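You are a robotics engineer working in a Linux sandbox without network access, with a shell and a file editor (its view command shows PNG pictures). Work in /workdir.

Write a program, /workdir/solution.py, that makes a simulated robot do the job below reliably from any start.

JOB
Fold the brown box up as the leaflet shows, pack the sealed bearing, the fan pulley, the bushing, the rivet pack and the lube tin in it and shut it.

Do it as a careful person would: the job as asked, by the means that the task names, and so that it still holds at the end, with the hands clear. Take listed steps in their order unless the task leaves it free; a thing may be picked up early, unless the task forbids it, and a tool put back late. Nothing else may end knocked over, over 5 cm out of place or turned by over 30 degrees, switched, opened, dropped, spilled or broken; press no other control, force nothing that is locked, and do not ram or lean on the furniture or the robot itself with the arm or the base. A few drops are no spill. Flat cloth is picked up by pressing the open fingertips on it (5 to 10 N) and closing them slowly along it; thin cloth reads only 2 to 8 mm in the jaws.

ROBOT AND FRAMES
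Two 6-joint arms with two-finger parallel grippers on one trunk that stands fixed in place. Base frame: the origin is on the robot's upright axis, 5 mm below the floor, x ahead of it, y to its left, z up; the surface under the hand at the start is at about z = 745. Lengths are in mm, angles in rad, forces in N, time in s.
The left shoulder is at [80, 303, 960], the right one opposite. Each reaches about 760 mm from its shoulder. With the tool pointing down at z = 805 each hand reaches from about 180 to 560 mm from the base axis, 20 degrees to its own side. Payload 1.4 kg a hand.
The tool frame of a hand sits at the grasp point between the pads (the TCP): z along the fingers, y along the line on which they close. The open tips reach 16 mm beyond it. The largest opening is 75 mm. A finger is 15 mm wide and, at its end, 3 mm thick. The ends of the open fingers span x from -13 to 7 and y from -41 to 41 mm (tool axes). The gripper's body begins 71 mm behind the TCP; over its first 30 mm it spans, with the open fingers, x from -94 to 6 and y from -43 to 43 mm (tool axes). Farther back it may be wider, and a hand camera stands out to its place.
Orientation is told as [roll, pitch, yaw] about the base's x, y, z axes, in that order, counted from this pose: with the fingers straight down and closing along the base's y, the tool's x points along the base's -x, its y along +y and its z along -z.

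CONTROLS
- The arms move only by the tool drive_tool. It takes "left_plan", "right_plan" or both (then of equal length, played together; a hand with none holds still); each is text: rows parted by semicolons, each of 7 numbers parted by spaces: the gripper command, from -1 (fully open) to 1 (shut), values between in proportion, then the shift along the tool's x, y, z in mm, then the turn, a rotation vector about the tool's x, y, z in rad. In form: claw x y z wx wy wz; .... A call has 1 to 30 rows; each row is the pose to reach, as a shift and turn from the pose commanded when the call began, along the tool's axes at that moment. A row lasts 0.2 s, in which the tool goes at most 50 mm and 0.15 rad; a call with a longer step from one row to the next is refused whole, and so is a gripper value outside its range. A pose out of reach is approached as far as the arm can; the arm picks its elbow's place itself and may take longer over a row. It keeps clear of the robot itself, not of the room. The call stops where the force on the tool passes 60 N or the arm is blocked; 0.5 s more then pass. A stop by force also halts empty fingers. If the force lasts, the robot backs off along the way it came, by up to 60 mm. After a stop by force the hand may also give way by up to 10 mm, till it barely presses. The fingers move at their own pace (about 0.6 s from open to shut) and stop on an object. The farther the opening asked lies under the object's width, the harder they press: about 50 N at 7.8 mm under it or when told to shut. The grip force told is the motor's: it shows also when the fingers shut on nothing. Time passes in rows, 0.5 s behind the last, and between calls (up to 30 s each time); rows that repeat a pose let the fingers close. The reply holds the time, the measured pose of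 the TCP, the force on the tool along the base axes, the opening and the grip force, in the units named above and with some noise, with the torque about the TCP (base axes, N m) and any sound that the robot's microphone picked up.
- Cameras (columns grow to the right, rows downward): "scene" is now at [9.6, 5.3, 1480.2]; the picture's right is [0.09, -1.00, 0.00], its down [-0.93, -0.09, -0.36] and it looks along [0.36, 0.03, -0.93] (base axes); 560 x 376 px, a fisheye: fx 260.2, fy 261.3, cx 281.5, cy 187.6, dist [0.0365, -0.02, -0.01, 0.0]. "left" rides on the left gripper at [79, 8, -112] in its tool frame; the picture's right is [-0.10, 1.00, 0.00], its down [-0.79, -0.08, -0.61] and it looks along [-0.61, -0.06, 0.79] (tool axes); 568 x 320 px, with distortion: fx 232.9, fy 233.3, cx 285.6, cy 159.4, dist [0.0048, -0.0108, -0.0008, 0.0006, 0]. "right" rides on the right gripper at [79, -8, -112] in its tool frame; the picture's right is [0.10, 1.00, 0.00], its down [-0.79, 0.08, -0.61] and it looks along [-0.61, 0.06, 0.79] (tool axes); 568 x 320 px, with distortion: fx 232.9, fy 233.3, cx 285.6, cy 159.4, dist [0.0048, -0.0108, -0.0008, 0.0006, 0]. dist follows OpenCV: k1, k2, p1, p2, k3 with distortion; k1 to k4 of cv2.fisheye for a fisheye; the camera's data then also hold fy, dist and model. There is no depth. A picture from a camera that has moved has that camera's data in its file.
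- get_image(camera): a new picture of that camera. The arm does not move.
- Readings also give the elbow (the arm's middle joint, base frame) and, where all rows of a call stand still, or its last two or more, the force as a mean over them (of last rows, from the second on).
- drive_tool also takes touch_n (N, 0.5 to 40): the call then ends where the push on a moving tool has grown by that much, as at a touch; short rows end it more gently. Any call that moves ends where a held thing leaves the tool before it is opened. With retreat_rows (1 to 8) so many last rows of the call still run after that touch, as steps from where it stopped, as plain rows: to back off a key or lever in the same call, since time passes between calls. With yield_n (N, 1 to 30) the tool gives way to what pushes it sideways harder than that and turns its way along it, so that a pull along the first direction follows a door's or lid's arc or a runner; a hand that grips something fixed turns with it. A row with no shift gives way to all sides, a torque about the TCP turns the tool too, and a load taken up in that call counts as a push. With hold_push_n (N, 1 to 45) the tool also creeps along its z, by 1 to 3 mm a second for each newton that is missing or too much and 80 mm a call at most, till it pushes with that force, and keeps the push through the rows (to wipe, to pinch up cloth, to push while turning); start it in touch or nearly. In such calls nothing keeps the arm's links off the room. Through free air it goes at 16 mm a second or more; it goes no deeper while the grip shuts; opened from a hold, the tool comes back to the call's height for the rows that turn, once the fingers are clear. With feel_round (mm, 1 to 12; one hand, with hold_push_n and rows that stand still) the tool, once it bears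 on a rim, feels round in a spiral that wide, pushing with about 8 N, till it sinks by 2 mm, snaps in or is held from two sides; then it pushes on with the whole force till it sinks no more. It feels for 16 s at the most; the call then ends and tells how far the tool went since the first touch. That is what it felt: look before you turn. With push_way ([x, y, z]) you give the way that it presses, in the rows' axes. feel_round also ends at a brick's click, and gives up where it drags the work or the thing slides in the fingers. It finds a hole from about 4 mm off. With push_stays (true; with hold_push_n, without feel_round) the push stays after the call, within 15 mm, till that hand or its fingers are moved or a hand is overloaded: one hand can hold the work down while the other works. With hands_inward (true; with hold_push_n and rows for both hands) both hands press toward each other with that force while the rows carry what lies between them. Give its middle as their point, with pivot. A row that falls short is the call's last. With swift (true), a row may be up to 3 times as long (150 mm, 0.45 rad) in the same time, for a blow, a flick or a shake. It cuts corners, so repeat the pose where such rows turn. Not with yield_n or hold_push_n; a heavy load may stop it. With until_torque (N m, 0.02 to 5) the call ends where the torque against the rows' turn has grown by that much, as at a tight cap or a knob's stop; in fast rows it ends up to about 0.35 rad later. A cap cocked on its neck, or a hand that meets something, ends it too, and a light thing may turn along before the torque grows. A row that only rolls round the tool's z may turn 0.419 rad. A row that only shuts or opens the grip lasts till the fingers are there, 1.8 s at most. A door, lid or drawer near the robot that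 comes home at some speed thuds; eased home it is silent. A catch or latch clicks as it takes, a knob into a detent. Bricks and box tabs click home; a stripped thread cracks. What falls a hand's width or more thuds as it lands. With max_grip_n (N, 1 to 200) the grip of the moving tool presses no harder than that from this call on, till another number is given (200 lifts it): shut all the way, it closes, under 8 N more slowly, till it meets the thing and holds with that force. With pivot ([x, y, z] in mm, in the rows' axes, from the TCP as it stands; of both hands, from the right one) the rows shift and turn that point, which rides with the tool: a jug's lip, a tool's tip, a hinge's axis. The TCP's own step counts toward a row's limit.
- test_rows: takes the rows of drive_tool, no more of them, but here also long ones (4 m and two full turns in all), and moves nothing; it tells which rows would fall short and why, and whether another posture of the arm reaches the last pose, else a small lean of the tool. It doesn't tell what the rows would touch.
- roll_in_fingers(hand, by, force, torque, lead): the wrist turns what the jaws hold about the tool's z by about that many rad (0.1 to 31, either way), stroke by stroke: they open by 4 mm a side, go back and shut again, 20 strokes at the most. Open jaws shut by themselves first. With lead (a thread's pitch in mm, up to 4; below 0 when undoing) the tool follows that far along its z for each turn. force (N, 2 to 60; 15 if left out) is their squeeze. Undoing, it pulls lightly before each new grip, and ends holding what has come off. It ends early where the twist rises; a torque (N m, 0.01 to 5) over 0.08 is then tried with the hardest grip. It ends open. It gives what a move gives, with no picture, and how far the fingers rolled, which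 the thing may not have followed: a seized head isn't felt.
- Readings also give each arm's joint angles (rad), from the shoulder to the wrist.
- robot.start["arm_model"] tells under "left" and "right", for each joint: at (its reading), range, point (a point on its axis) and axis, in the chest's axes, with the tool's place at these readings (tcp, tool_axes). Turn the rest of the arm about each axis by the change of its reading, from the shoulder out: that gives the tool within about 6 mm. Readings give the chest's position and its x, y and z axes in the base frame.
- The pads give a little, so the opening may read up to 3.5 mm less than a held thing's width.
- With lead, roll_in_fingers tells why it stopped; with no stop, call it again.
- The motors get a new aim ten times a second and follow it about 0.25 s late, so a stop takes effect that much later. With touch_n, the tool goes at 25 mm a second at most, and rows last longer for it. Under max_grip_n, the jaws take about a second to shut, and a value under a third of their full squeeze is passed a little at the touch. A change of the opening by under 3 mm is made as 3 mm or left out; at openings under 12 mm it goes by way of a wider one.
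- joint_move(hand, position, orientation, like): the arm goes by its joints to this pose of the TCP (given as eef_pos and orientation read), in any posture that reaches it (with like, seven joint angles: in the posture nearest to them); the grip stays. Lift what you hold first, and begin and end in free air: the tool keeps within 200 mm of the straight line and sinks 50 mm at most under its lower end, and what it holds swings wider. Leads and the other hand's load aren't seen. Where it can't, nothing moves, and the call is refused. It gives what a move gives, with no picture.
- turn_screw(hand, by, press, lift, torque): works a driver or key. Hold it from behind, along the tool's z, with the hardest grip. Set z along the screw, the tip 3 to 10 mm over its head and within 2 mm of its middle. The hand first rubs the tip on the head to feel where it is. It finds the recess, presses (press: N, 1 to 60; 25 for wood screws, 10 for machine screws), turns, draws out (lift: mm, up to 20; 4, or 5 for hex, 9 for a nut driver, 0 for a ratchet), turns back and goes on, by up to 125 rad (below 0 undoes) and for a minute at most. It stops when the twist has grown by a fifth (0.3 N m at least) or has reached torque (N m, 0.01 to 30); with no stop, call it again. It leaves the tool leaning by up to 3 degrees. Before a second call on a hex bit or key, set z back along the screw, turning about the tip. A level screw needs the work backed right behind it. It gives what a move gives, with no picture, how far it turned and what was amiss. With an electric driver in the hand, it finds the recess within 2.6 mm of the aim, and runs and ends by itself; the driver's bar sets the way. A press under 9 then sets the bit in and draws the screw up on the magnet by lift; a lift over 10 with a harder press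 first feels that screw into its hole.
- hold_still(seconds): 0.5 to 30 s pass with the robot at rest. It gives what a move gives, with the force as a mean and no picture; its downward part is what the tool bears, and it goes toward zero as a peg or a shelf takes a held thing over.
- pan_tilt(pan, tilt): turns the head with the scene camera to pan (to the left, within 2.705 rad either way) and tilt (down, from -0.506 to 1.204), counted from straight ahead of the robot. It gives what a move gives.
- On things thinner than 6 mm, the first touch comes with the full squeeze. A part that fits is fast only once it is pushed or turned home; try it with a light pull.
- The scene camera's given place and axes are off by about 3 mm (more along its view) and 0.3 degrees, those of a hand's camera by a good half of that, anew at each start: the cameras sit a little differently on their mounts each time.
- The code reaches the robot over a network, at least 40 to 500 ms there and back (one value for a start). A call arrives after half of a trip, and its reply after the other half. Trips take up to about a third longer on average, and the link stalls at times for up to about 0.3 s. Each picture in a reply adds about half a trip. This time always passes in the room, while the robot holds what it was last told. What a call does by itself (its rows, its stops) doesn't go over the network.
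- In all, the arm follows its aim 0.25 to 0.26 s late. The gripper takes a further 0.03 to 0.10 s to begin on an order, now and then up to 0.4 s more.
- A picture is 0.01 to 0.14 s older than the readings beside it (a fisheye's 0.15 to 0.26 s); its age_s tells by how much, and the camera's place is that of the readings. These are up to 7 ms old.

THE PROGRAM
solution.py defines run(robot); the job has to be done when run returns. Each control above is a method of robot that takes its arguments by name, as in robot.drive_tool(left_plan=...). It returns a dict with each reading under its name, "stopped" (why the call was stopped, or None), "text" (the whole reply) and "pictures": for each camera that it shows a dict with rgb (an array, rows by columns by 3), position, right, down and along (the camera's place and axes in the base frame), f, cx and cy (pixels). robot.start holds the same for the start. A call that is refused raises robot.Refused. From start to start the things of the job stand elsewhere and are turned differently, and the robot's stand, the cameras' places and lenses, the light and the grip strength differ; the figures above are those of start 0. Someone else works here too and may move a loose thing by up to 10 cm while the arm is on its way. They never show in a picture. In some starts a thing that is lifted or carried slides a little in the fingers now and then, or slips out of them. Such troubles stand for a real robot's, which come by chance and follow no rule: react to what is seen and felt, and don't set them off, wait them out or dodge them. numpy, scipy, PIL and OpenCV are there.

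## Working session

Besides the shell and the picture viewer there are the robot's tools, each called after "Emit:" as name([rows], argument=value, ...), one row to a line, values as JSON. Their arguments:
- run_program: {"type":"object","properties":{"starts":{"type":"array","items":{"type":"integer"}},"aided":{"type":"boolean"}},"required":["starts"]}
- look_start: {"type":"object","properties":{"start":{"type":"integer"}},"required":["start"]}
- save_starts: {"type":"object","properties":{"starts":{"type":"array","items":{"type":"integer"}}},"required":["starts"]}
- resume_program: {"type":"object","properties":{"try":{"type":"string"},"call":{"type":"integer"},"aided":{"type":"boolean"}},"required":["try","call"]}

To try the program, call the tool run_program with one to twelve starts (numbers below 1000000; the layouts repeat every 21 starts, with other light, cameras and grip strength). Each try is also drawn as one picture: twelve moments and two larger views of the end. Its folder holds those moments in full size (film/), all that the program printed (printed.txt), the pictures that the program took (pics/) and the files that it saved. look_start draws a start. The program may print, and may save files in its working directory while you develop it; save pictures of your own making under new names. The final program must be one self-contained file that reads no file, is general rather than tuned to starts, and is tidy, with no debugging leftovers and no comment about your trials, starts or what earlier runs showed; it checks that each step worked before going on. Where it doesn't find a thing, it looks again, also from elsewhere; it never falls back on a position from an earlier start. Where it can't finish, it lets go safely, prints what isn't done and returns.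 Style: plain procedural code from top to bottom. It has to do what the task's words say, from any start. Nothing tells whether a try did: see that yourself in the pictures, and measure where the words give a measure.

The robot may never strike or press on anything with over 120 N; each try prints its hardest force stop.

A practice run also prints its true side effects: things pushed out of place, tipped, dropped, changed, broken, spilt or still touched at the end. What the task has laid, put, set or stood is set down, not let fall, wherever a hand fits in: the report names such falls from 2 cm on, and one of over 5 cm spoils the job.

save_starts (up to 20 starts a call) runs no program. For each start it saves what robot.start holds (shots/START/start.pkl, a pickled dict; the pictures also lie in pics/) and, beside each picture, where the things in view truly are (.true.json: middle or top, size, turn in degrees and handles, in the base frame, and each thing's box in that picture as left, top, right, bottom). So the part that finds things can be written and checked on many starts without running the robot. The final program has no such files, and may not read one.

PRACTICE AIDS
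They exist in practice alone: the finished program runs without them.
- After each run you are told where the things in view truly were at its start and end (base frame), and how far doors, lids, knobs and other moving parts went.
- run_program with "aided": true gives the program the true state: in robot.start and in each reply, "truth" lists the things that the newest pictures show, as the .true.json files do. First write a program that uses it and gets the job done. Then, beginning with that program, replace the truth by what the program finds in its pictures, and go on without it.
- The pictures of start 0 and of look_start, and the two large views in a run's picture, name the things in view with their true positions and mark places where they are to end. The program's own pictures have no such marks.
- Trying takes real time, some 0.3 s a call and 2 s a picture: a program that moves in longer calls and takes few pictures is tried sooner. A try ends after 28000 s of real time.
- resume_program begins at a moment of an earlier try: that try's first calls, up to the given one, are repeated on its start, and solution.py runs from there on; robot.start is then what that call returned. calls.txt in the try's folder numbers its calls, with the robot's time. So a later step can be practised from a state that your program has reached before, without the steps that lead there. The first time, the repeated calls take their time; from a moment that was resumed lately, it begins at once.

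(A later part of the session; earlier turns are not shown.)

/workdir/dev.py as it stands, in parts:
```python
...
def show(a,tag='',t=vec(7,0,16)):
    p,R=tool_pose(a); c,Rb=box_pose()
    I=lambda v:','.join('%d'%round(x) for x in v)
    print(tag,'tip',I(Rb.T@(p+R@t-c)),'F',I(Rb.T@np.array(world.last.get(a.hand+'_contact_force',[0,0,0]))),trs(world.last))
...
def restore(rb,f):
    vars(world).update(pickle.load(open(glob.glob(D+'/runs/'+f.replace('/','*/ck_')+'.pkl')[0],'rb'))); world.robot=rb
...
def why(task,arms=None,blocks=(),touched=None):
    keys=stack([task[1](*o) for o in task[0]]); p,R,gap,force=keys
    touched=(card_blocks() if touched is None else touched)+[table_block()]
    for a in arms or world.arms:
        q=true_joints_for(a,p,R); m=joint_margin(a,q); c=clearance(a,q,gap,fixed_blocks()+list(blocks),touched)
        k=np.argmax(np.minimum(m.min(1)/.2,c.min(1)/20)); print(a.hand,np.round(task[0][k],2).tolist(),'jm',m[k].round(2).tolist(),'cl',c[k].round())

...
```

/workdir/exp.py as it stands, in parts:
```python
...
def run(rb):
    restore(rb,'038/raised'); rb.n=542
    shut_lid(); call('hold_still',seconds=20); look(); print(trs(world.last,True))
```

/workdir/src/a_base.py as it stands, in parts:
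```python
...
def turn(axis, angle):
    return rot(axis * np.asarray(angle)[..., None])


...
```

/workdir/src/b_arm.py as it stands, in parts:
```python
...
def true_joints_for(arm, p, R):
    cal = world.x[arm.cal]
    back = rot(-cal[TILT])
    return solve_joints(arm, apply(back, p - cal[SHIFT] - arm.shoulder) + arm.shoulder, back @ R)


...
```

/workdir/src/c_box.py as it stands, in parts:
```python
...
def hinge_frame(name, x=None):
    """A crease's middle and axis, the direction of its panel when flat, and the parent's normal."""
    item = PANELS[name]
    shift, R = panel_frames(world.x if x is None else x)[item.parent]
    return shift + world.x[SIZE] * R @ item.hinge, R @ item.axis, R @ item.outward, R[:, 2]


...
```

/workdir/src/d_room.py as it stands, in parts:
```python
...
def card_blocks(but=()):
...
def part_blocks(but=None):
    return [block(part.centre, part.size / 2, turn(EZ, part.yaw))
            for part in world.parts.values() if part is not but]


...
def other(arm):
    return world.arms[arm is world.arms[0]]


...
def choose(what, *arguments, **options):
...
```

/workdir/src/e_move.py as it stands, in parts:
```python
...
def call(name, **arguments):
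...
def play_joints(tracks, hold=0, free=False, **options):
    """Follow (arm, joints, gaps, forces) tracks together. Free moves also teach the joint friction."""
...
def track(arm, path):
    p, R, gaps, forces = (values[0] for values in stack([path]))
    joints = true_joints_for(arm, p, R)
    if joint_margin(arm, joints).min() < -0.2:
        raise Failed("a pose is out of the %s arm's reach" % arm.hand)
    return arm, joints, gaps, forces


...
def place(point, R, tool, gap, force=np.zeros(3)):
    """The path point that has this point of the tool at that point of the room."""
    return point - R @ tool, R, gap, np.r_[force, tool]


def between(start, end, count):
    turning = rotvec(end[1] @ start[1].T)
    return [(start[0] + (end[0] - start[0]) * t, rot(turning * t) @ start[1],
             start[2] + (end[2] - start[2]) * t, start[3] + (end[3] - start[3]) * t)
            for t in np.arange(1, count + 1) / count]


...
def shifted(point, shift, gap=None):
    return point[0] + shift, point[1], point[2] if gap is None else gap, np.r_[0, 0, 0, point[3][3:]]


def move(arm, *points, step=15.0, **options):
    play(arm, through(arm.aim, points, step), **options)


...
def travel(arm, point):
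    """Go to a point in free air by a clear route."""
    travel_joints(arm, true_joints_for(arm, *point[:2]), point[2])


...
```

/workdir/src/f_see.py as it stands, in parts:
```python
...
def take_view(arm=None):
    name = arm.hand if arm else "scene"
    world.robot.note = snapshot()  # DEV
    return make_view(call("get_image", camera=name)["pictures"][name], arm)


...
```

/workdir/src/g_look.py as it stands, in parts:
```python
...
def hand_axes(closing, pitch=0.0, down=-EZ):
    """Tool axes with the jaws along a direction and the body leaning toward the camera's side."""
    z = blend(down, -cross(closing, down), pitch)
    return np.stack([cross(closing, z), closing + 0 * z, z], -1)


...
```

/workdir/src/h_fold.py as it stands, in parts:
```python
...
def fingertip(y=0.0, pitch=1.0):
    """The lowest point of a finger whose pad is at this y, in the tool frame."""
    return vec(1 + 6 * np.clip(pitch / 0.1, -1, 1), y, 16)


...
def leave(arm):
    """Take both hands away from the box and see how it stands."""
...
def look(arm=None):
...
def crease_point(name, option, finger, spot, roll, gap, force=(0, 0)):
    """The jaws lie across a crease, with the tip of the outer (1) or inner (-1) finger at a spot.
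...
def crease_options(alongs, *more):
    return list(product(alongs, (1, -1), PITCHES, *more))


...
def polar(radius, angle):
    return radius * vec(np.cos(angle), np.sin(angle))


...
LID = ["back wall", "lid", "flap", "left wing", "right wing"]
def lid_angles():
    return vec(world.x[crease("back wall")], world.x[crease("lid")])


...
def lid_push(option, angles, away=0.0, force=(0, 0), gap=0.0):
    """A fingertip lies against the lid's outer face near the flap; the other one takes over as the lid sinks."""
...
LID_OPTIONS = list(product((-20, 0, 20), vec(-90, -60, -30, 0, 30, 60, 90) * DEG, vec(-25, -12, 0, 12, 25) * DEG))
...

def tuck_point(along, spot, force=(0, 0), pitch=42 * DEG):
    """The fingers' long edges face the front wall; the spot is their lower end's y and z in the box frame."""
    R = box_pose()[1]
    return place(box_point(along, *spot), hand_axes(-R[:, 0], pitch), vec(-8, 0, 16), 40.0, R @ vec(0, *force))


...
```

```bash
cd /workdir && cat src/e_move.py dev.py solution.py rec.py
```

```text
# ---------------------------------------------------------------- motion

REST_JOINTS = vec(-0.15, -0.45, 2.25, 1.25, np.pi / 2, 0)


def call(name, **arguments):
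    reply = getattr(world.robot, name)(**arguments)
    if "left_eef_pos" in reply:
        for arm in world.arms:
            read_arm(arm, reply)
    world.clicks += str(reply.get("heard")).count("click")
    world.last = reply  # DEV
    note_truth(reply)  # DEV
    [log("HEARD", line) for line in reply["text"].split("\n") if re.search("sound|hear|click|thud", line)]  # DEV
    return reply


def friction_lead(arm, load, way):
    """How far the command has to run ahead for each joint to move the given way."""
    learnt = np.where(way > 0, arm.extra[0], arm.extra[1])
    return way * (FRICTION + LOAD_FRICTION * np.abs(load)) + learnt


def plan_commands(arm, joints, gaps, forces):
    """Joint commands that allow for friction, sag and the force to be exerted."""
    weight, push = joint_loads(arm, joints, forces)
    push = push / np.maximum(strain(arm, joints, push), 1)[:, None]
    at, way, run, ways = true_joints(arm), arm.way, np.zeros(6), []
    for q, rising in zip(joints, np.diff(norm(push), prepend=np.inf) > 0.5):
        moving = np.abs(q - at) > 0.0015
        run = np.where(moving, np.where(np.sign(q - at) == way, run, 0) + np.abs(q - at), run)
        way = np.where(moving, np.sign(q - at), 0 if rising else way)
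        at = np.where(moving, q, at)
        ways.append(way)
    lead = friction_lead(arm, weight + push, np.array(ways)) + push / STIFFNESS
    read = joints - joint_error(world.x[arm.cal], weight + STIFFNESS * lead)
    low = np.maximum(arm.limits[:, 0] + 0.01, [-3, -3, FOREARM_BEND + 0.1, -3, 0, -3])
    commands = np.c_[np.clip(read + lead, low, arm.limits[:, 1] - 0.01), gaps]
    return SimpleNamespace(commands=commands, way=way, run=run, read=read[-1])


def send_rows(arms, commands, **options):
    """Play joint commands (rows by arms by 7) in one call; returns how many of them were played."""
    plans = {}
    for k, arm in enumerate(arms):
        (p0, R0), (p, R) = chain(arm, arm.command)[:2], chain(arm, commands[:, k, :6])[:2]
        rows = np.c_[np.clip(1 - commands[:, k, 6] / 37.5, -1, 1), (p - p0) @ R0, rotvec(R0.T @ R)]
        plans[arm.hand + "_plan"] = ";".join(" ".join("%.5f" % v for v in row) for row in rows)
    reply = call("drive_tool", **plans, **options)
    why = reply["stopped"] or " ".join(key for key in reply if "out of reach" in key)
    row = re.search(r"stopped in row (\d+)", why)
    played = min(int(row[1]), len(commands)) if row else len(commands)
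    for k, arm in enumerate(arms):
        arm.command, arm.gap = commands[played - 1, k, :6], commands[played - 1, k, 6]
    if why:
        log("CUT", why, [reply[key] for key in reply if "out of reach" in key])  # DEV
        reply = call("hold_still", seconds=1)
        for arm in arms:
            recover_command(arm, reply)
        if reply["stopped"] and ("left the tool" not in why or any(arm.load for arm in arms)):
            raise Failed("a move was cut short: " + why)
    return played


def recover_command(arm, reply):
    """After a stop, work out the pose that the robot now aims at from the force that it reads."""
    p, _, points, axes = chain(arm, arm.q)
    torque = 1e-3 * cross(axes, p - points) @ reply[arm.hand + "_contact_force"] \
        + axes @ reply[arm.hand + "_wrist_torque"]
    arm.command, arm.in_step = arm.q - torque / STIFFNESS, False
    arm.aim = here(arm)


def send_commands(arms, commands, **options):
    """Play joint commands, with as many rows between them and in as many calls as it takes."""
    while len(commands):
        knots = np.concatenate([[[np.r_[arm.command, arm.gap] for arm in arms]], commands])
        size = np.abs(np.diff(knots[..., :6], axis=0)).max((1, 2)) / 0.2
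        for k, arm in enumerate(arms):
            p, R = chain(arm, knots[:, k, :6])[:2]
            size = np.maximum.reduce([size, norm(np.diff(p, axis=0)) / 47,
                                      norm(rotvec(inverse(R[:-1]) @ R[1:])) / 0.142])
        rows = np.concatenate([np.linspace(a, b, int(s) + 2)[1:] for a, b, s in zip(knots, knots[1:], size)])
        commands = rows[send_rows(arms, rows[:30], **options):]


def play_joints(tracks, hold=0, free=False, **options):
    """Follow (arm, joints, gaps, forces) tracks together. Free moves also teach the joint friction."""
    arms = [track[0] for track in tracks]
    plans = [plan_commands(*track) for track in tracks]
    rows = np.arange(max(len(plan.commands) for plan in plans) + hold)
    send_commands(arms, np.stack([plan.commands.take(rows, 0, mode="clip") for plan in plans], 1), **options)
    for arm, plan in zip(arms, plans):
        arm.way = plan.way
        if free and arm.in_step:
            change = 0.4 * np.clip(plan.read - arm.q, -0.02, 0.02) * (plan.run > 0.03)
            arm.extra = arm.extra + [change * (plan.way > 0), change * (plan.way < 0)]


def track(arm, path):
    p, R, gaps, forces = (values[0] for values in stack([path]))
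    joints = true_joints_for(arm, p, R)
    if joint_margin(arm, joints).min() < -0.2:
        raise Failed("a pose is out of the %s arm's reach" % arm.hand)
    return arm, joints, gaps, forces


def play(arm, path, **options):
    """Follow a path of (position, axes, gap, force) points, one every 0.2 s."""
    play_joints([track(arm, path)], **options)
    arm.aim = path[-1]


def place(point, R, tool, gap, force=np.zeros(3)):
    """The path point that has this point of the tool at that point of the room."""
    return point - R @ tool, R, gap, np.r_[force, tool]


def between(start, end, count):
    turning = rotvec(end[1] @ start[1].T)
    return [(start[0] + (end[0] - start[0]) * t, rot(turning * t) @ start[1],
             start[2] + (end[2] - start[2]) * t, start[3] + (end[3] - start[3]) * t)
            for t in np.arange(1, count + 1) / count]


def through(start, points, step):
    """A path from a start (left out) through the points, in steps of about this length."""
    path = [start]
    for end in points:
        last = path[-1]
        size = max(norm(end[0] - last[0]), 80 * norm(rotvec(end[1] @ last[1].T))) / step
        path += between(last, end, int(max(size, norm(end[3][:3] - last[3][:3]) / 9)) + 1)
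    return path[1:]


def here(arm):
    return (*tool_pose(arm), arm.gap, NO_FORCE)


def shifted(point, shift, gap=None):
    return point[0] + shift, point[1], point[2] if gap is None else gap, np.r_[0, 0, 0, point[3][3:]]


def move(arm, *points, step=15.0, **options):
    play(arm, through(arm.aim, points, step), **options)


def grip(arm, gap, force):
    """Work the fingers alone; returns the opening that they come to."""
    rows = np.array([[np.r_[arm.command, gap]]] * 5)
    rows[0, 0, 5] -= 0.008 * (arm.way[5] or 1)          # a row that moves does not wait for the jaws
    send_rows([arm], rows, max_grip_n=force)
    arm.aim = (*arm.aim[:2], gap, arm.aim[3])
    return arm.read_gap


def joint_line(knots, step):
    return np.concatenate([np.linspace(a, b, int(np.abs(b - a).max() / step) + 2)[1:]
                           for a, b in zip(knots, knots[1:])])


def find_route(arm, start, goal, gap, blocks):
    """Joint-space corners of a clear route; near its ends it may pass as close as they lie."""
    ends = np.array([start, goal])
    room, tips = clearance(arm, ends, gap, blocks), true_chain(arm, ends)[0]

    def clear(a, b):
        q = joint_line([a, b], 0.04)
        away = norm(true_chain(arm, q)[0][:, None] - tips)
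        wanted = np.minimum((np.minimum(room, 12) - 4 + 0.2 * away).min(1), 25 + arm.load_size)
        return (clearance(arm, q, gap, blocks) > wanted).all()

    if clear(start, goal):
        return [start, goal]
    lifts = [np.zeros(6), vec(0, -0.2, 0.05, 0.1, 0, 0), vec(0, -0.45, 0.15, 0.15, 0, 0)]
    firsts, lasts = ([q for q in (np.clip(end + lift, *(arm.limits + [0.15, -0.15]).T) for lift in lifts)
                      if clear(end, q)] for end in ends)
    random = np.random.default_rng(0)
    for spread in (0, 0.2, 0.4, 0.7):
        vias = start + (goal - start) * random.uniform(0.2, 0.8, (60, 1)) \
            + spread * (random.normal(size=(60, 6)) - [0, 1.2, 0, 0, 0, 0])
        vias = vias[(joint_margin(arm, vias) > 0.1) & (clearance(arm, vias, gap, blocks) > 30)]
        middles = [[q] for q in sorted(vias, key=lambda q: norm(q - ends).sum())[:12]] if spread else [[]]
        for middle, first, last in product(middles, firsts, lasts):
            knots = [first] + middle + [last]
            if all(clear(a, b) for a, b in zip(knots, knots[1:])):
                return [start] + knots + [goal]
    raise Failed("the %s arm has no clear route" % arm.hand)


def travel_joints(arm, goal, gap=None):
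    gap = arm.gap if gap is None else gap
    route = find_route(arm, true_joints(arm), goal, max(gap, arm.read_gap), everything_but(arm))
    joints = joint_line(route, 0.01)
    p, R = true_chain(arm, joints)[:2]
    steps = np.maximum.reduce([norm(np.diff(p, axis=0)) / 40, np.abs(np.diff(joints, axis=0)).max(1) / 0.16,
                               norm(np.diff(R, axis=0).reshape(-1, 9)) / 0.17])
    rows = np.r_[np.nonzero(np.diff(np.floor(np.r_[0, np.cumsum(steps)] + 0.5)))[0], -1]
    play_joints([(arm, joints[rows], np.full(len(rows), gap), NO_FORCE)], hold=1, free=True)
    arm.aim = (p[-1], R[-1], gap, NO_FORCE)


def travel(arm, point):
    """Go to a point in free air by a clear route."""
    travel_joints(arm, true_joints_for(arm, *point[:2]), point[2])


def at_rest(arm):
    return np.abs(true_joints(arm) - REST_JOINTS).max() < 0.15


def rest(arm):
    if not at_rest(arm):
        travel_joints(arm, REST_JOINTS)
    if not arm.in_step:
        take_control(arm)


def take_control(arm):
    """Make the robot's own idea of the commanded pose known, by commanding the present one."""
    p, R = arm.read_p + 5 * EZ, arm.read_R
    call("joint_move", hand=arm.hand, position=p.tolist(),
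         orientation=Rotation.from_matrix(R @ TOOL_DOWN).as_euler("xyz").tolist())
    arm.command, arm.in_step = solve_joints(arm, p, R), True
    arm.aim = here(arm)


import glob,os,pickle
D=os.path.dirname(os.path.abspath(__file__))
for f in sorted(glob.glob(D+'/src/*.py')): exec(compile(open(f).read(),f,'exec'))
np.set_printoptions(suppress=True,precision=1,linewidth=200)
SH={'left side':'Ls','right side':'Rs','left front ear':'Lfe','right front ear':'Rfe','left back ear':'Lbe','right back ear':'Rbe','front wall':'F','wall top':'T','inner wall':'I','back wall':'B','lid':'Lid','lid flap':'Fl','left lid wing':'Lw','right lid wing':'Rw'}
MY={v:k.replace('lid flap','flap').replace('lid wing','wing') for k,v in SH.items()}
def tr(r):
    o={}
    for t in r.get('truth',[]):
        if 'now' in t and t['name'][10:] in SH: o[SH[t['name'][10:]]]=t['now']
        if t['name']=='brown box': o['box']=(*t['centre'],t['yaw'],t['tilt'])
    return o
_seen={}
def trs(r,all=False):
    o=[]
    for k,v in sorted(tr(r).items()):
        v=tuple(int(a) for a in v) if k=='box' else round(v)
        if all or np.abs(np.subtract(_seen.get(k,0),v)).max()>(2 if k=='box' else 1): o.append(f'{k}={v}'.replace(' ','')); _seen[k]=v
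    return ' '.join(o)
log=lambda *a:print(*[np.array(v) if isinstance(v,list) and v and isinstance(v[0],np.floating) else v for v in a])
def show(a,tag='',t=vec(7,0,16)):
    p,R=tool_pose(a); c,Rb=box_pose()
    I=lambda v:','.join('%d'%round(x) for x in v)
    print(tag,'tip',I(Rb.T@(p+R@t-c)),'F',I(Rb.T@np.array(world.last.get(a.hand+'_contact_force',[0,0,0]))),trs(world.last))
def truth_update(cams=('scene','left','right'),box=False):
    r={'truth':sum([call('get_image',camera=cam).get('truth',[]) for cam in cams],[])}
    for k,v in tr(r).items():
        if k!='box': world.x[crease(MY[k])]=v*DEG
    s=trs(r)
    if s: print('T%d'%world.robot.n,s)
def save(tag):
    pickle.dump({k:v for k,v in vars(world).items() if k not in('robot','last')},open(f'ck_{tag}.pkl','wb')); print('CK',tag,'calls',world.robot.n,'t',world.robot.t)
def restore(rb,f):
    vars(world).update(pickle.load(open(glob.glob(D+'/runs/'+f.replace('/','*/ck_')+'.pkl')[0],'rb'))); world.robot=rb
def setup18(rb):
    begin(rb); world.x[BOX]=380,-100,742,5*DEG
    world.parts={n:SimpleNamespace(centre=vec(*c),size=vec(*s),yaw=y*DEG) for n,c,s,y in(('b',(631,-260,748),(52,52,15),0),('p',(410,-363,751),(56,56,21),0),('u',(295,-346,749),(37,37,17),0),('r',(462,314,750),(64,41,20),-128),('t',(443,445,750),(48,48,20),0))}
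    world.furniture=[block((740,30,840),(90,220,100))]
    for a in world.arms: take_control(a)
    for a in world.arms: rest(a)
    call('pan_tilt',pan=-.1,tilt=1.05); truth_update()
def snapshot(): return {'world':pickle.dumps({k:v for k,v in vars(world).items() if k not in('robot','last','views')})}
def overlay(view,k=2):
    im=cv2.resize(view.picture['rgb'][...,::-1],None,fx=k,fy=k,interpolation=cv2.INTER_CUBIC)
    cs,_=cv2.findContours(cv2.resize(np.uint8(view.hidden>0),None,fx=k,fy=k),cv2.RETR_LIST,cv2.CHAIN_APPROX_NONE); cv2.drawContours(im,cs,-1,(255,0,255),1)
    e=getattr(view,'edges',None) or visible_edges(view,world.x,camera_pose(view,world.x)); off=getattr(view,'offset',np.zeros(len(e.panel)))
    for p,o,b in zip(e.pixels,off,e.beyond):
        cv2.circle(im,tuple(np.int32(((p+.5)*k-.5)*16)),20,(0,255,0) if abs(o)<1.2 else (0,0,255) if np.isfinite(o) else (255,255,0) if b>=0 else (0,255,255),-1,cv2.LINE_AA,4)
    return im[::-1,::-1].copy() if view.arm else im
def sheet(ims,n=2,f='v/a.png'):
    h=max(i.shape[0] for i in ims); w=max(i.shape[1] for i in ims); ims=[np.pad(i,((0,h-i.shape[0]),(0,w-i.shape[1]),(0,0))) for i in ims]
    while len(ims)%n: ims.append(ims[0]*0)
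    cv2.imwrite(f,np.vstack([np.hstack(ims[i:i+n]) for i in range(0,len(ims),n)]))
def restore_at(rb,run,n):
    import rec
    d=glob.glob(D+'/runs/'+run+'*')[0]; L=rec.load(d); off=int(open(d+'/calls.txt').read().strip().split('\n')[-1].split()[0])-(len(L)-1)
    _,k,r,note=L[n-off]; vars(world).update(pickle.loads(note['world'])); world.robot=rb; rb.n=n
    fit_view(make_view(r['pictures'][k['camera']],{a.hand:a for a in world.arms}.get(k['camera'])))
def why(task,arms=None,blocks=(),touched=None):
    keys=stack([task[1](*o) for o in task[0]]); p,R,gap,force=keys
    touched=(card_blocks() if touched is None else touched)+[table_block()]
    for a in arms or world.arms:
        q=true_joints_for(a,p,R); m=joint_margin(a,q); c=clearance(a,q,gap,fixed_blocks()+list(blocks),touched)
        k=np.argmax(np.minimum(m.min(1)/.2,c.min(1)/20)); print(a.hand,np.round(task[0][k],2).tolist(),'jm',m[k].round(2).tolist(),'cl',c[k].round())

TRUE={}; world.clicks=0
def note_truth(r): TRUE.update(tr(r))
_err={}
def compare(arm,share):
    t=tr(world.last); o=[]
    for k,v in t.items():
        if k=='box':
            e=np.r_[world.x[BOX][:2]-v[:2],wrap(world.x[BOX][3]-v[3]*DEG)/DEG]
            if np.abs(e-_err.get(k,0)).max()>3.5: o.append('box%s'%e.round()); _err[k]=e
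        else:
            e=world.x[crease(MY[k])]/DEG-v
            if abs(e-_err.get(k,0))>3.5: o.append('%s%+.0f'%(k,e)); _err[k]=e
    s=trs(world.last)
    if o or s or share<.3: print('V%d%s'%(world.robot.n,arm.hand[0] if arm else ''),'%.1f'%share,s,'ERR '*bool(o)+' '.join(o))
def state(run,n):
    """offline: the world as it was at the last picture up to call n"""
    import rec
    L=rec.load(glob.glob(D+'/runs/'+run+'*')[0])
    vars(world).update(pickle.loads([x[3] for x in L[1:] if 'world' in x[3] and x[3]['n']<=n][-1]['world'])); return L
def probe(f,*a):
    """offline: why a paired op has no room"""
    global take_places
    old=take_places
    def tp(what,task,helping,moving):
        why(task,blocks=part_blocks(),touched=card_blocks(moving))
        print([(round(float(r)-2,2),a.hand,np.round(o,2).tolist()) for r,a,o in ranked(*task,blocks=part_blocks(),touched=card_blocks(moving),count=2)])
        choose_pair(what,task,helping,moving); raise Failed('ok')
    take_places=tp
    try: f(*a)
    except Failed as e: print(e)
    take_places=old
def rating_of(f,*a):
    global log,travel
    got=[]; old=log,travel
    def stop(*_): raise Failed
    log=lambda *v:got.append('%s%5.2f'%(v[2][0],v[-1])); travel=stop
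    try: f(*a)
    except Failed: pass
    log,travel=old
    return got[0] if got else '   -  '
import sys,traceback
sys.path.insert(0,'/workdir')
import rec, exp
def run(robot):
    try: exp.run(rec.Rec(robot))
    except Exception as e: print('EXC',repr(e),[f'{f.name}:{f.lineno}' for f in traceback.extract_tb(e.__traceback__)[1:]])
import pickle,time
class Rec:
    def __init__(s,robot):
        s.r=robot; s.start=robot.start; s.Refused=robot.Refused; s.f=open('log.pkl','wb'); s.note={}; s.n=0; s.t=0
        pickle.dump(('start',{},robot.start,{}),s.f)
    def __getattr__(s,name):
        fn=getattr(s.r,name)
        def g(**k):
            t=time.time(); r=fn(**k); s.n+=1; s.t=r.get('time',s.t)
            pickle.dump((name,k,r,dict(s.note,wall=time.time()-t,n=s.n)),s.f); s.f.flush(); s.note={}
            return r
        return g
def load(d):
    L=[]
    with open(d+'/log.pkl','rb') as f:
        while True:
            try: L.append(pickle.load(f))
            except EOFError: return L
```

```bash
cd /workdir && ls runs/044_start18 runs/044_start18/pics runs/043_start18/pics | head -80; cat runs/043_start18/printed.txt; cat mont.py; cat shots/18/pics/000_scene.true.json | head -c 3500
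```

```text
runs/043_start18/pics:
605_scene.json
605_scene.png
609_scene.json
609_scene.png
610_right.json
610_right.png
611_left.json
611_left.png
615_right.json
615_right.png
617_right.json
617_right.png
618_scene.json
618_scene.png
619_left.json
619_left.png
620_right.json
620_right.png
622_right.json
622_right.png
624_right.json
624_right.png
626_right.json
626_right.png
628_right.json
628_right.png
630_right.json
630_right.png
632_right.json
632_right.png
634_right.json
634_right.png
640_left.json
640_left.png
641_right.json
641_right.png
642_scene.json
642_scene.png
644_left.json
644_left.png
645_right.json
645_right.png
646_scene.json
646_scene.png

runs/044_start18:
calls.txt
film
film.png
log.pkl
pics
printed.txt
solution.py

runs/044_start18/pics:
605_scene.json
605_scene.png
609_scene.json
609_scene.png
610_right.json
610_right.png
611_left.json
611_left.png
615_right.json
615_right.png
617_right.json
617_right.png
618_scene.json
618_scene.png
619_left.json
619_left.png
620_right.json
620_right.png
622_right.json
622_right.png
624_right.json
624_right.png
626_right.json
626_right.png
pair shut the lid left [0.0, -1.05, 0.0] [0] -0.06
L548
f tip -1,-104,33 F -3,2,1 B=90 F=90 Fl=57 I=101 Lid=53 Ls=89 Lw=92 Rw=93 T=78 box=(457,-140,742,2,0)
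 b tip -25,12,103 F -5,3,3 
f tip -1,-128,71 F 0,0,-1 Lid=59 box=(458,-145,742,2,0)
 b tip -24,3,96 F -2,3,2 
L557 B=90 Lid=59
f tip -1,-102,100 F 0,0,-1 Lbe=92 Lid=64 Rs=89 box=(456,-149,742,3,0)
 b tip -28,8,90 F -3,4,2 
f tip 0,-86,88 F 3,-5,-2 Fl=91
 b tip -26,7,91 F -3,6,5 
f tip 1,-69,85 F 2,-9,-2 Fl=121 Lid=62 box=(458,-156,742,2,0)
 b tip -25,2,92 F -4,11,7 
f tip 2,-83,56 F 1,-7,2 Fl=109 Lid=72 Rbe=90
 b tip -24,-3,79 F -5,11,9 
f tip 2,-83,56 F 2,-6,0 
 b tip -26,-5,74 F -2,8,28 
f tip 3,-90,56 F -1,0,2 box=(463,-163,742,1,0)
 b tip -23,-12,73 F -3,6,27 
f tip -2,-115,57 F -1,1,-4 B=86 Lbe=89 Lid=82 box=(460,-185,742,1,0)
 b tip -26,-32,71 F -1,1,22 
off tip -18,-36,140 F -1,0,-2 Fl=73 Lid=79 box=(456,-166,742,3,0)
L579 Lbe=89 Rbe=90 B=48 Lid=47 Fl=64
L583
B=48 Fl=64 I=100 Lbe=89 Lid=47 Ls=89 Lw=92 Rs=89 T=79 box=(458,-165,742,3,0)
import sys,cv2,glob,numpy as np
d=sys.argv[1]
if not d.startswith('runs'): d=sorted(glob.glob(f'runs/{d}*'))[-1]
sel=sys.argv[2:]; fs=sorted(glob.glob(d+'/pics/*.png'),key=lambda f:int(f.split('/')[-1].split('_')[0]))
if sel and ':' in sel[0]:
    a=[int(v) if v else None for v in sel[0].split(':')]
    fs=[f for f in fs if len(sel)<2 or sel[1] in f.split('/')[-1]][slice(*a)]
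elif sel: fs=[f for f in fs if str(int(f.split('/')[-1].split('_')[0])) in sel]
ims=[]
for f in fs:
    im=cv2.imread(f)
    im=cv2.resize(im[70:250,120:440],(568,320),interpolation=cv2.INTER_CUBIC) if 'scene' in f else im[::-1,::-1].copy()
    cv2.putText(im,f.split('/')[-1][:-4],(4,16),0,.5,(0,255,255),1); ims.append(im)
n=3 if len(ims)>4 else 2
while len(ims)%n: ims.append(ims[0]*0)
cv2.imwrite('v/a.png',np.vstack([np.hstack(ims[i:i+n]) for i in range(0,len(ims),n)]))
{"time_s": 0.0, "things": [{"name": "brown box", "centre": [380.0, -100.0, 742.0], "size": [203.0, 183.0, 3.0], "yaw": 5.0, "tilt": 0, "foot_top_z": [740.0, 743.0], "box": [292, 276, 361, 338]}, {"name": "sealed bearing", "centre": [631.0, -260.0, 748.0], "size": [52.0, 50.0, 15.0], "yaw": 115.0, "tilt": 0, "foot_top_z": [740.0, 755.0], "box": [356, 236, 370, 250]}, {"name": "brown box inside", "top": [380.0, -98.0, 743.0], "size": [176.0, 146.0], "yaw": 5.0}, {"name": "fan pulley", "centre": [410.0, -363.0, 751.0], "size": [56.0, 54.0, 21.0], "yaw": 34.0, "tilt": 0, "foot_top_z": [740.0, 762.0], "box": [391, 287, 410, 306]}, {"name": "bushing", "centre": [295.0, -346.0, 749.0], "size": [37.0, 36.0, 17.0], "yaw": -121.0, "tilt": 0, "foot_top_z": [740.0, 757.0], "box": [393, 321, 409, 336]}, {"name": "rivet pack", "centre": [462.0, 314.0, 750.0], "size": [64.0, 41.0, 20.0], "yaw": -128.0, "tilt": 0, "foot_top_z": [740.0, 760.0], "box": [189, 260, 211, 282]}, {"name": "lube tin", "centre": [443.0, 445.0, 750.0], "size": [48.0, 48.0, 20.0], "yaw": -180.0, "tilt": 0, "foot_top_z": [740.0, 760.0], "box": [162, 268, 172, 278]}, {"name": "brown box wall top", "centre": [393.0, -243.0, 742.0], "moves": "turns", "axis": [-1.0, -0.08, 0.0], "pivot": [392.0, -239.0, 742.0], "now": -0.0, "shut_open": [90.0, 0.0], "box":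 [355, 275, 378, 334]}, {"name": "brown box inner wall", "centre": [395.0, -270.0, 742.0], "handles": [[396.0, -285.0, 742.0]], "moves": "turns", "axis": [-1.0, -0.08, 0.0], "pivot": [393.0, -246.0, 742.0], "now": 0.0, "shut_open": [90.0, 0.0], "box": [357, 273, 393, 333]}, {"name": "brown box lid", "centre": [361.0, 125.0, 742.0], "moves": "turns", "axis": [1.0, 0.08, 0.0], "pivot": [369.0, 39.0, 742.0], "now": 0.0, "shut_open": [90.0, 0.0], "box": [214, 278, 278, 337]}, {"name": "brown box front wall", "centre": [390.0, -216.0, 742.0], "moves": "turns", "axis": [-1.0, -0.08, 0.0], "pivot": [388.0, -191.0, 742.0], "now": -0.0, "shut_open": [90.0, 0.0], "box": [343, 274, 377, 336]}, {"name": "brown box back wall", "centre": [371.0, 15.0, 742.0], "moves": "turns", "axis": [1.0, 0.08, 0.0], "pivot": [373.0, -9.0, 742.0], "now": -0.0, "shut_open": [90.0, 0.0], "box": [276, 278, 295, 338]}, {"name": "brown box left lid wing", "centre": [246.0, 119.0, 742.0], "handles": [[232.0, 128.0, 742.0]], "moves": "turns", "axis": [-0.08, 1.0, 0.0], "pivot": [265.0, 117.0, 742.0], "now": 0.0, "shut_open": [90.0, 0.0], "box": [221, 334, 276, 350]}, {"name": "brown box left front ear", "centre": [265.0, -228.0, 742.0], "handles": [[277.0, -250.0, 742.0]], "moves": "turns", "axis": [-1.0, -0.08, 0.0], "pivot": [262.0, -199.0, 742.0], "now": -0.0, "shut_open": [90.0, 0.0], "box": [353, 332, 377, 349]}, {"name": "brown box left back ear", "centre": [246.0, 4.0, 742.0], "handles": [[254.0, 25.0, 742.0]], "moves": "turns", "axis": [1.0, 0.08, 0.0], "pivot": [247.0, -23.0, 742.0], "now": 0.0, "shut_open": [90.0, 0.0], "box": [276, 339, 296, 353]}, {"name": "brown box lid flap", "centre": [352.0, 231.0, 742.0], "handles": [[351.0, 243.0, 742.0]], "moves": "turns", "axis": [1.0, 0.08, 0.0], "pivot":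 [354.0, 211.0, 742.0], "now": 0.0, "shut_open": [90.0, 0.0], "box": [202, 278, 229, 333]}]}
```

```bash
cd /workdir && python mont.py 043 617 622 624 626 628 630 632 634 645; ls v/ | head -30; ls start0 start0/pics
```

```text
a.png
all.png
all0.png
all18.png
all9.png
b.png
fit006.pkl
mask_left.png
mask_right.png
rect.png
s0.png
start0:
pics

start0/pics:
000_left.json
000_left.png
000_right.json
000_right.png
000_scene.json
000_scene.png
```

View /workdir/v/a.png

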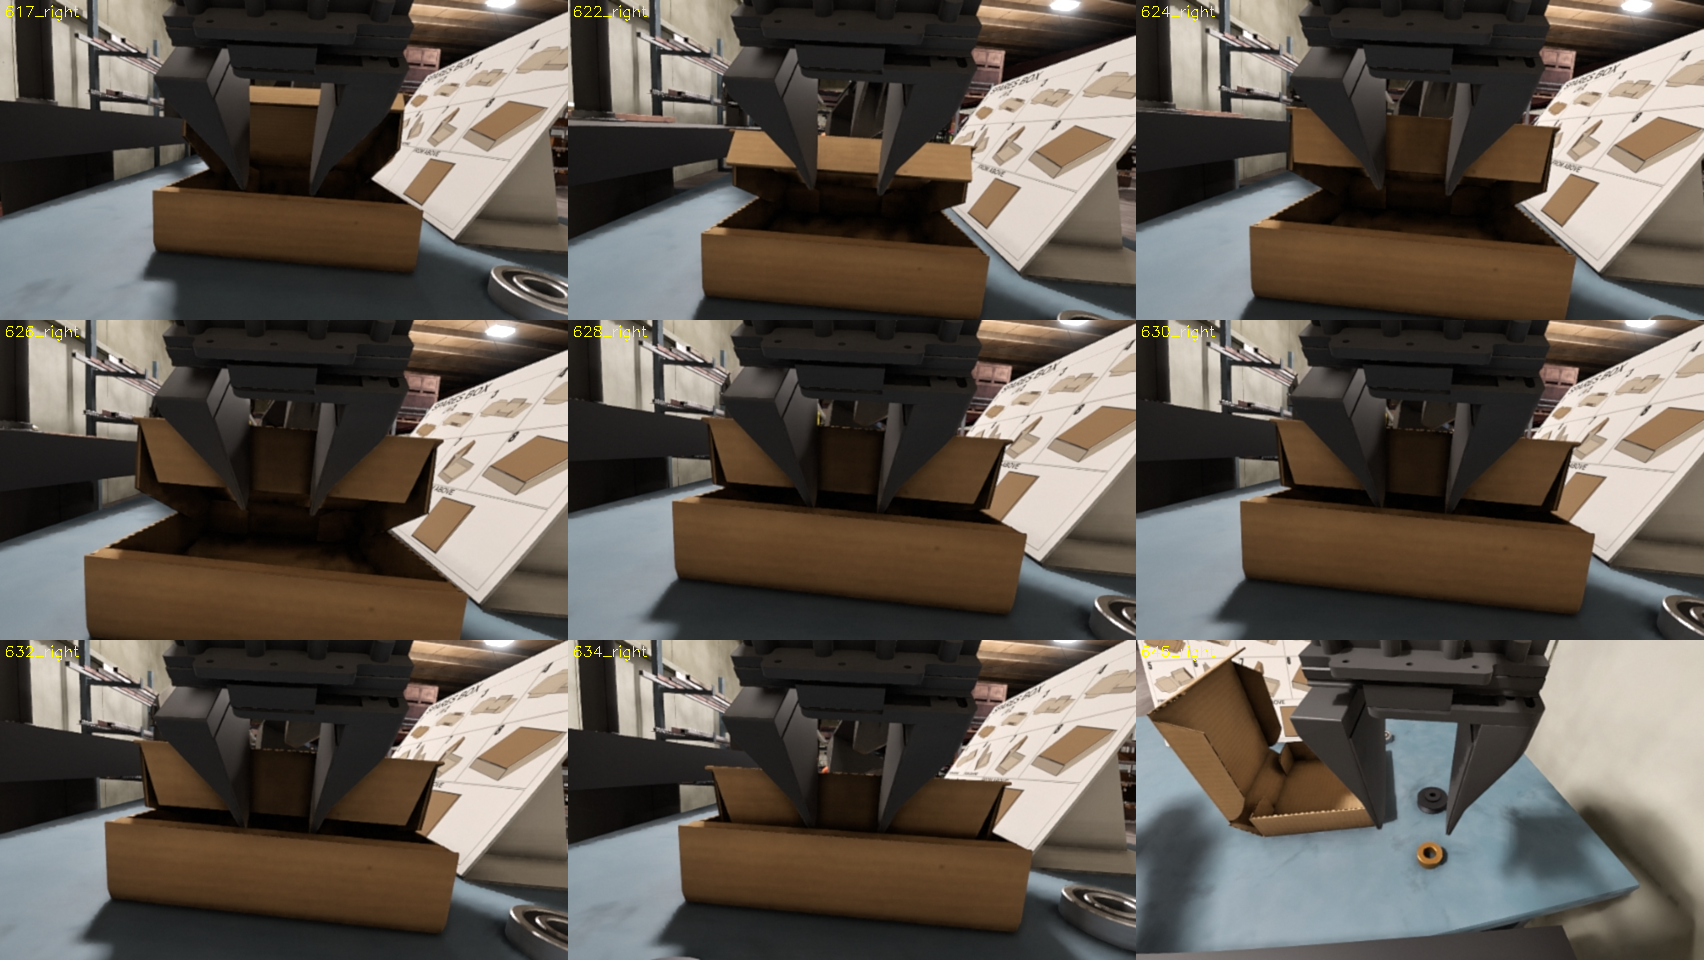

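View /workdir/runs/043_start18/film.png

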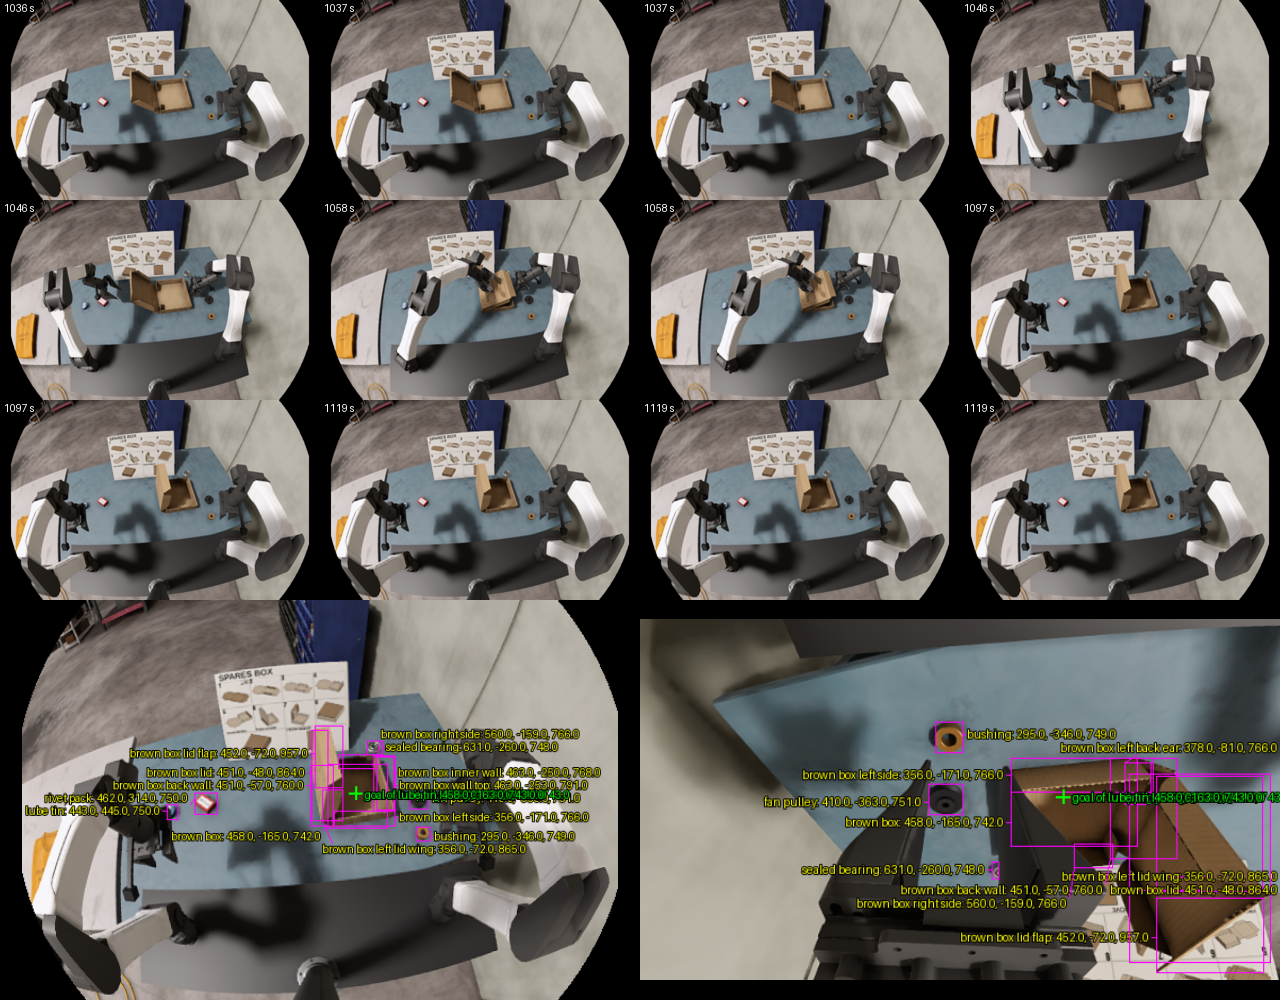

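```bash
cd /workdir && cp src/h_fold.py old/h_fold_S5.py && grep -n "def hand_axes" -A8 src/*.py; grep -n "def everything_but" -A6 src/*.py; cat dry.py; python - <<'E'
s=open('src/h_fold.py').read()
s=s[:s.index('def tuck_point')]+'''def straddle(option, slope, ahead, depth, force=(0, 0), gap=58.0, finger=1, slid=0.0):
    """The inner fingertip lies on the sloping lid; the outer one is this far ahead of its end and under its face."""
    tilt = np.arcsin(depth / gap)
    spot = (slid - 183, 48) + polar(173 + ahead, slope * DEG) + polar(CARD / 2 - depth, slope * DEG + np.pi / 2)
    if finger < 0:
        spot = spot - polar(gap, slope * DEG - tilt)
    return crease_point("front wall", option, finger, spot, slope * DEG - tilt, gap, force)


def front_stop(option, away=0.0, height=30.0):
    """The shut fingers stand against the outside of the front wall."""
    return crease_point("front wall", option, 0, (5 + away, height), -38 * DEG, 0.0)


def back_stop(pitch, away=0.0, force=(0, 0), height=25.0):
    """The fingers' long edges lean against the top of the back wall."""
    hinge, axis, outward, up = hinge_frame("back wall")
    R = turn(axis, -33 * DEG) @ turn(outward, pitch) @ hand_axes(-axis)
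    p = hinge + (5 + away) * outward + height * up - R @ vec(-8, 0, 16)
    return p, R, 40.0, np.r_[force[0] * outward + force[1] * up, -22, 0, 0]


def shut_lid():
    """Swing the lid over, bend its flap in behind the front wall and press it home."""
    start, over = np.minimum(lid_angles(), vec(45, 8) * DEG), vec(90, 45) * DEG

    def keys(*option):
        first = lid_push(option, start, 20, gap=55)
        return [shifted(first, 45 * hinge_frame("back wall")[2]), first, lid_push(option, over, gap=55),
                lid_push(option, vec(90, 62) * DEG, gap=55), back_stop(0, 0, (-9, -5))]

    def front_keys(*option):
        return [front_stop(option, 30, 70), front_stop(option), straddle(option, 42, 32, 24),
                straddle(option, 12, -10, 30, (-8, -2)), straddle(option, 0, 12, -8, (0, -14), 75, -1)]

    def both(front_points, back_points, rows):
        paths = [[point for a, b in zip([arm.aim] + points, points) for point in between(a, b, rows)]
                 for arm, points in ((front, front_points), (back, back_points))]
        play_joints([track(front, paths[0]), track(back, paths[1])])
        front.aim, back.aim = front_points[-1], back_points[-1]
        show(front, "f", fingertip(grasp[1] * front.read_gap / 2, grasp[2])); show(back, " b", back.aim[3][3:]); take_view(front)  # DEV

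    options = [option for option in LID_OPTIONS if abs(option[1]) > 1]
    back, option = choose("swing the lid", options, keys, lid_cost, blocks=part_blocks(), touched=card_blocks(LID))
    front, grasp = choose("tuck the flap", crease_options([0]), front_keys, crease_cost, [other(back)],
                          blocks=part_blocks(), touched=card_blocks(LID))
    travel(front, front_stop(grasp, 30, 70))
    move(front, front_stop(grasp), max_grip_n=40)
    travel(back, keys(*option)[0])
    look(back)
    move(back, keys(*option)[1], step=10, free=True)
    move(back, *[lid_push(option, now, gap=55) for now in np.linspace(start, over, 8)[1:]],
         lid_push(option, vec(90, 62) * DEG, 0, (0, -2), 55), step=14)
    look(back)
    move(front, front_stop(grasp, 30), front_stop(grasp, 35, 150), straddle(grasp, 42, 32, 30), step=20)
    move(front, straddle(grasp, 21, 32, 24, (0, -1), finger=-1), step=8)
    show(front, "on", fingertip(grasp[1] * 29, grasp[2]))  # DEV
    move(back, shifted(back.aim, 25 * EZ + 20 * hinge_frame("back wall")[2]), back_stop(0, 40, height=80),
         back_stop(0, 25), step=15)
    look(front)
    both([front.aim], [back_stop(0, -3, (-2, -1))], 5)
    both([straddle(grasp, 21, 14, 25, (-2, -2), slid=6), straddle(grasp, 21, -10, 30, (-8, -3), slid=12)],
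         [back_stop(0, -6, (-4, -3)), back_stop(0, -12, (-10, -5))], 5)
    both([straddle(grasp, 11, -10, 30, (-8, -3), slid=14)], [back_stop(0, -14, (-10, -5))], 5)
    both([straddle(grasp, 7, -2, 18, (-7, -8), 62, slid=14), straddle(grasp, 0, 12, -8, (0, -14), 75, -1, slid=14)],
         [back_stop(0, -14, (-9, -5)), back_stop(0, -14, (-4, -5))], 5)
    call("hold_still", seconds=8)
    both([shifted(front.aim, 0), shifted(front.aim, 50 * EZ)], [back.aim, back.aim], 5)
    move(back, back_stop(0, -14), back_stop(0, 30), back_stop(0, 40, height=80), step=6)
    show(back, "off")  # DEV
    leave(back)
'''
open('src/h_fold.py','w').write(s)
E
timeout 200 python dry.py
```

```text
src/g_look.py:3:def hand_axes(closing, pitch=0.0, down=-EZ):
src/g_look.py-4-    """Tool axes with the jaws along a direction and the body leaning toward the camera's side."""
src/g_look.py-5-    z = blend(down, -cross(closing, down), pitch)
src/g_look.py-6-    return np.stack([cross(closing, z), closing + 0 * z, z], -1)
src/g_look.py-7-
src/g_look.py-8-
src/g_look.py-9-def everything_but(arm):
src/g_look.py-10-    return fixed_blocks() + card_blocks() + part_blocks(arm.load) + [table_block()] + arm_blocks(other(arm))
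src/g_look.py-11-
src/g_look.py:9:def everything_but(arm):
src/g_look.py-10-    return fixed_blocks() + card_blocks() + part_blocks(arm.load) + [table_block()] + arm_blocks(other(arm))
src/g_look.py-11-
src/g_look.py-12-
src/g_look.py-13-def viewpoints(arm, targets, low, high, room):
src/g_look.py-14-    """Postures in free air near some points, with the share of these that the hand camera sees."""
src/g_look.py-15-    random = np.random.default_rng(1)
"""kinematic dry run of exp.run: catches coding and planning errors"""
import sys,time,traceback,pickle,numpy as np
import dev,exp
from dev import *
class Fake:
    n=0;t=0;note={};start=pickle.load(open('shots/18/start.pkl','rb'))
    class Refused(Exception):pass
def send(arms,commands,**o):
    Fake.n+=1;Fake.t+=len(commands)*.2+.9
    for k,a in enumerate(arms):
        a.command,a.gap=commands[-1,k,:6],commands[-1,k,6]; a.q=getattr(a,'_read',a.command); a.read_gap=max(a.gap,getattr(dev,'FAKEGAP',0))
    return len(commands)
pc=dev.plan_commands
def plan(arm,*a):
    p=pc(arm,*a); arm._read=p.read; return p
dev.plan_commands=plan; dev.send_rows=send
def nop(*a,**k): return 1
for m in(dev,exp):
    for f in('call','glance','truth_update','show','look','take_view'): setattr(m,f,nop)
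    m.save=lambda t:print('CK',t,Fake.n,round(Fake.t))
import collections; world.last=collections.defaultdict(str)
try: exp.run(Fake())
except Exception as e: print('EXC',repr(e),[f'{f.name}:{f.lineno}' for f in traceback.extract_tb(e.__traceback__)[1:]])
EXC Failed('no arm has room to swing the lid') ['run:4', 'shut_lid:504', 'choose:152']
```

```bash
cd /workdir && cat > t1.py <<'E'
import dev
from dev import *
class F: pass
restore(F(),'038/raised')
print(world.x[BOX])
def ch(what,options,keys,cost,arms=None,blocks=(),touched=None):
    print(what); why((options,keys,cost),arms,blocks,touched); return choose(what,options,keys,cost,arms,blocks=blocks,touched=touched)
dev.choose=ch
try: shut_lid()
except Exception as e: print(repr(e))
E
python t1.py
```

```text
[ 454.  -128.5  746.3    0. ]
swing the lid
left [-20.0, -1.57, -0.44] jm [0.68, 0.67, 0.94, 0.88, -0.15] cl [ 85.  86. 100.  97.  58.]
right [-20.0, 1.57, -0.44] jm [-1.03, -0.81, -0.33, -0.38, -0.35] cl [-66. -48.  79.  79.  -7.]
Failed('no arm has room to swing the lid')
```

```bash
cd /workdir && python - <<'E'
s=open('src/h_fold.py').read()
s=s.replace("def back_stop(pitch,","def back_stop(option,").replace("turn(axis, -33 * DEG) @ turn(outward, pitch)","turn(axis, -33 * DEG) @ turn(outward, option[2])").replace("back_stop(0,","back_stop(option,")
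s=s.replace("R = turn(axis, -33 * DEG) @ turn(outward, option[2]) @ hand_axes(-axis)","R = turn(outward, option[2]) @ turn(axis, -33 * DEG) @ hand_axes(-axis)")
open('src/h_fold.py','w').write(s)
E
python t1.py; timeout 200 python dry.py
```

```text
[ 454.  -128.5  746.3    0. ]
swing the lid
left [-20.0, -1.57, -0.44] jm [0.68, 0.67, 0.94, 0.88, -0.1] cl [ 85.  86. 100.  97.  43.]
right [-20.0, 1.57, -0.44] jm [-1.03, -0.81, -0.33, -0.38, 0.11] cl [-66. -48.  79.  79.  43.]
Failed('no arm has room to swing the lid')
EXC Failed('no arm has room to swing the lid') ['run:4', 'shut_lid:504', 'choose:152']
```

```bash
cd /workdir && cat > t1.py <<'E'
import dev
from dev import *
class F: pass
restore(F(),'038/raised')
np.set_printoptions(precision=2)
a=world.arms[0]
print(a.limits.T, a.hand)
for p in (-.44,0,.44):
    P=back_stop((0,0,p)); print(P[0],P[1].T.round(2).tolist(),true_joints_for(a,*P[:2]))
E
python t1.py
```

```text
[[-2.58 -1.54  0.03 -1.54  0.03 -2.06]
 [ 3.02  2.06  3.05  1.54  3.11  2.06]] left
[443.   -30.32 787.4 ] [[-0.2, -0.85, 0.49], [-0.9, -0.03, -0.43], [0.38, -0.53, -0.76]] [ 0.57  0.72  2.07 -0.32  1.32  2.13]
[450.56 -30.06 789.09] [[0.03, -0.84, 0.54], [-1.0, -0.03, -0.0], [0.02, -0.54, -0.84]] [0.49 0.83 1.7  0.31 1.08 2.18]
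[458.13 -29.79 787.4 ] [[0.26, -0.83, 0.49], [-0.9, -0.03, 0.43], [-0.34, -0.56, -0.76]] [0.43 1.12 1.14 0.98 0.87 2.14]
```

```bash
cd /workdir && python - <<'E'
s=open('src/h_fold.py').read()
a=s.index('def back_stop'); b=s.index('def shut_lid')
s=s[:a]+'''def back_stop(option, away=0.0, force=(0, 0), height=27.0):
    """The shut fingers lean against the top of the back wall."""
    hinge, axis, outward, up = hinge_frame("back wall")
    R = turn(axis, -7 * DEG) @ turn(outward, option[2]) @ hand_axes(-np.sign(option[1]) * outward)
    return place(hinge + (10 + away) * outward + (height + 20) * up, R, vec(-6, 0, -4), 0.0,
                 force[0] * outward + force[1] * up)


'''+s[b:]
open('src/h_fold.py','w').write(s)
E
timeout 200 python dry.py
```

```text
choose swing the lid left [0.0, -1.05, -0.21] 0.9
choose tuck the flap right [0.0, -1.0, 0.17] 0.99
```

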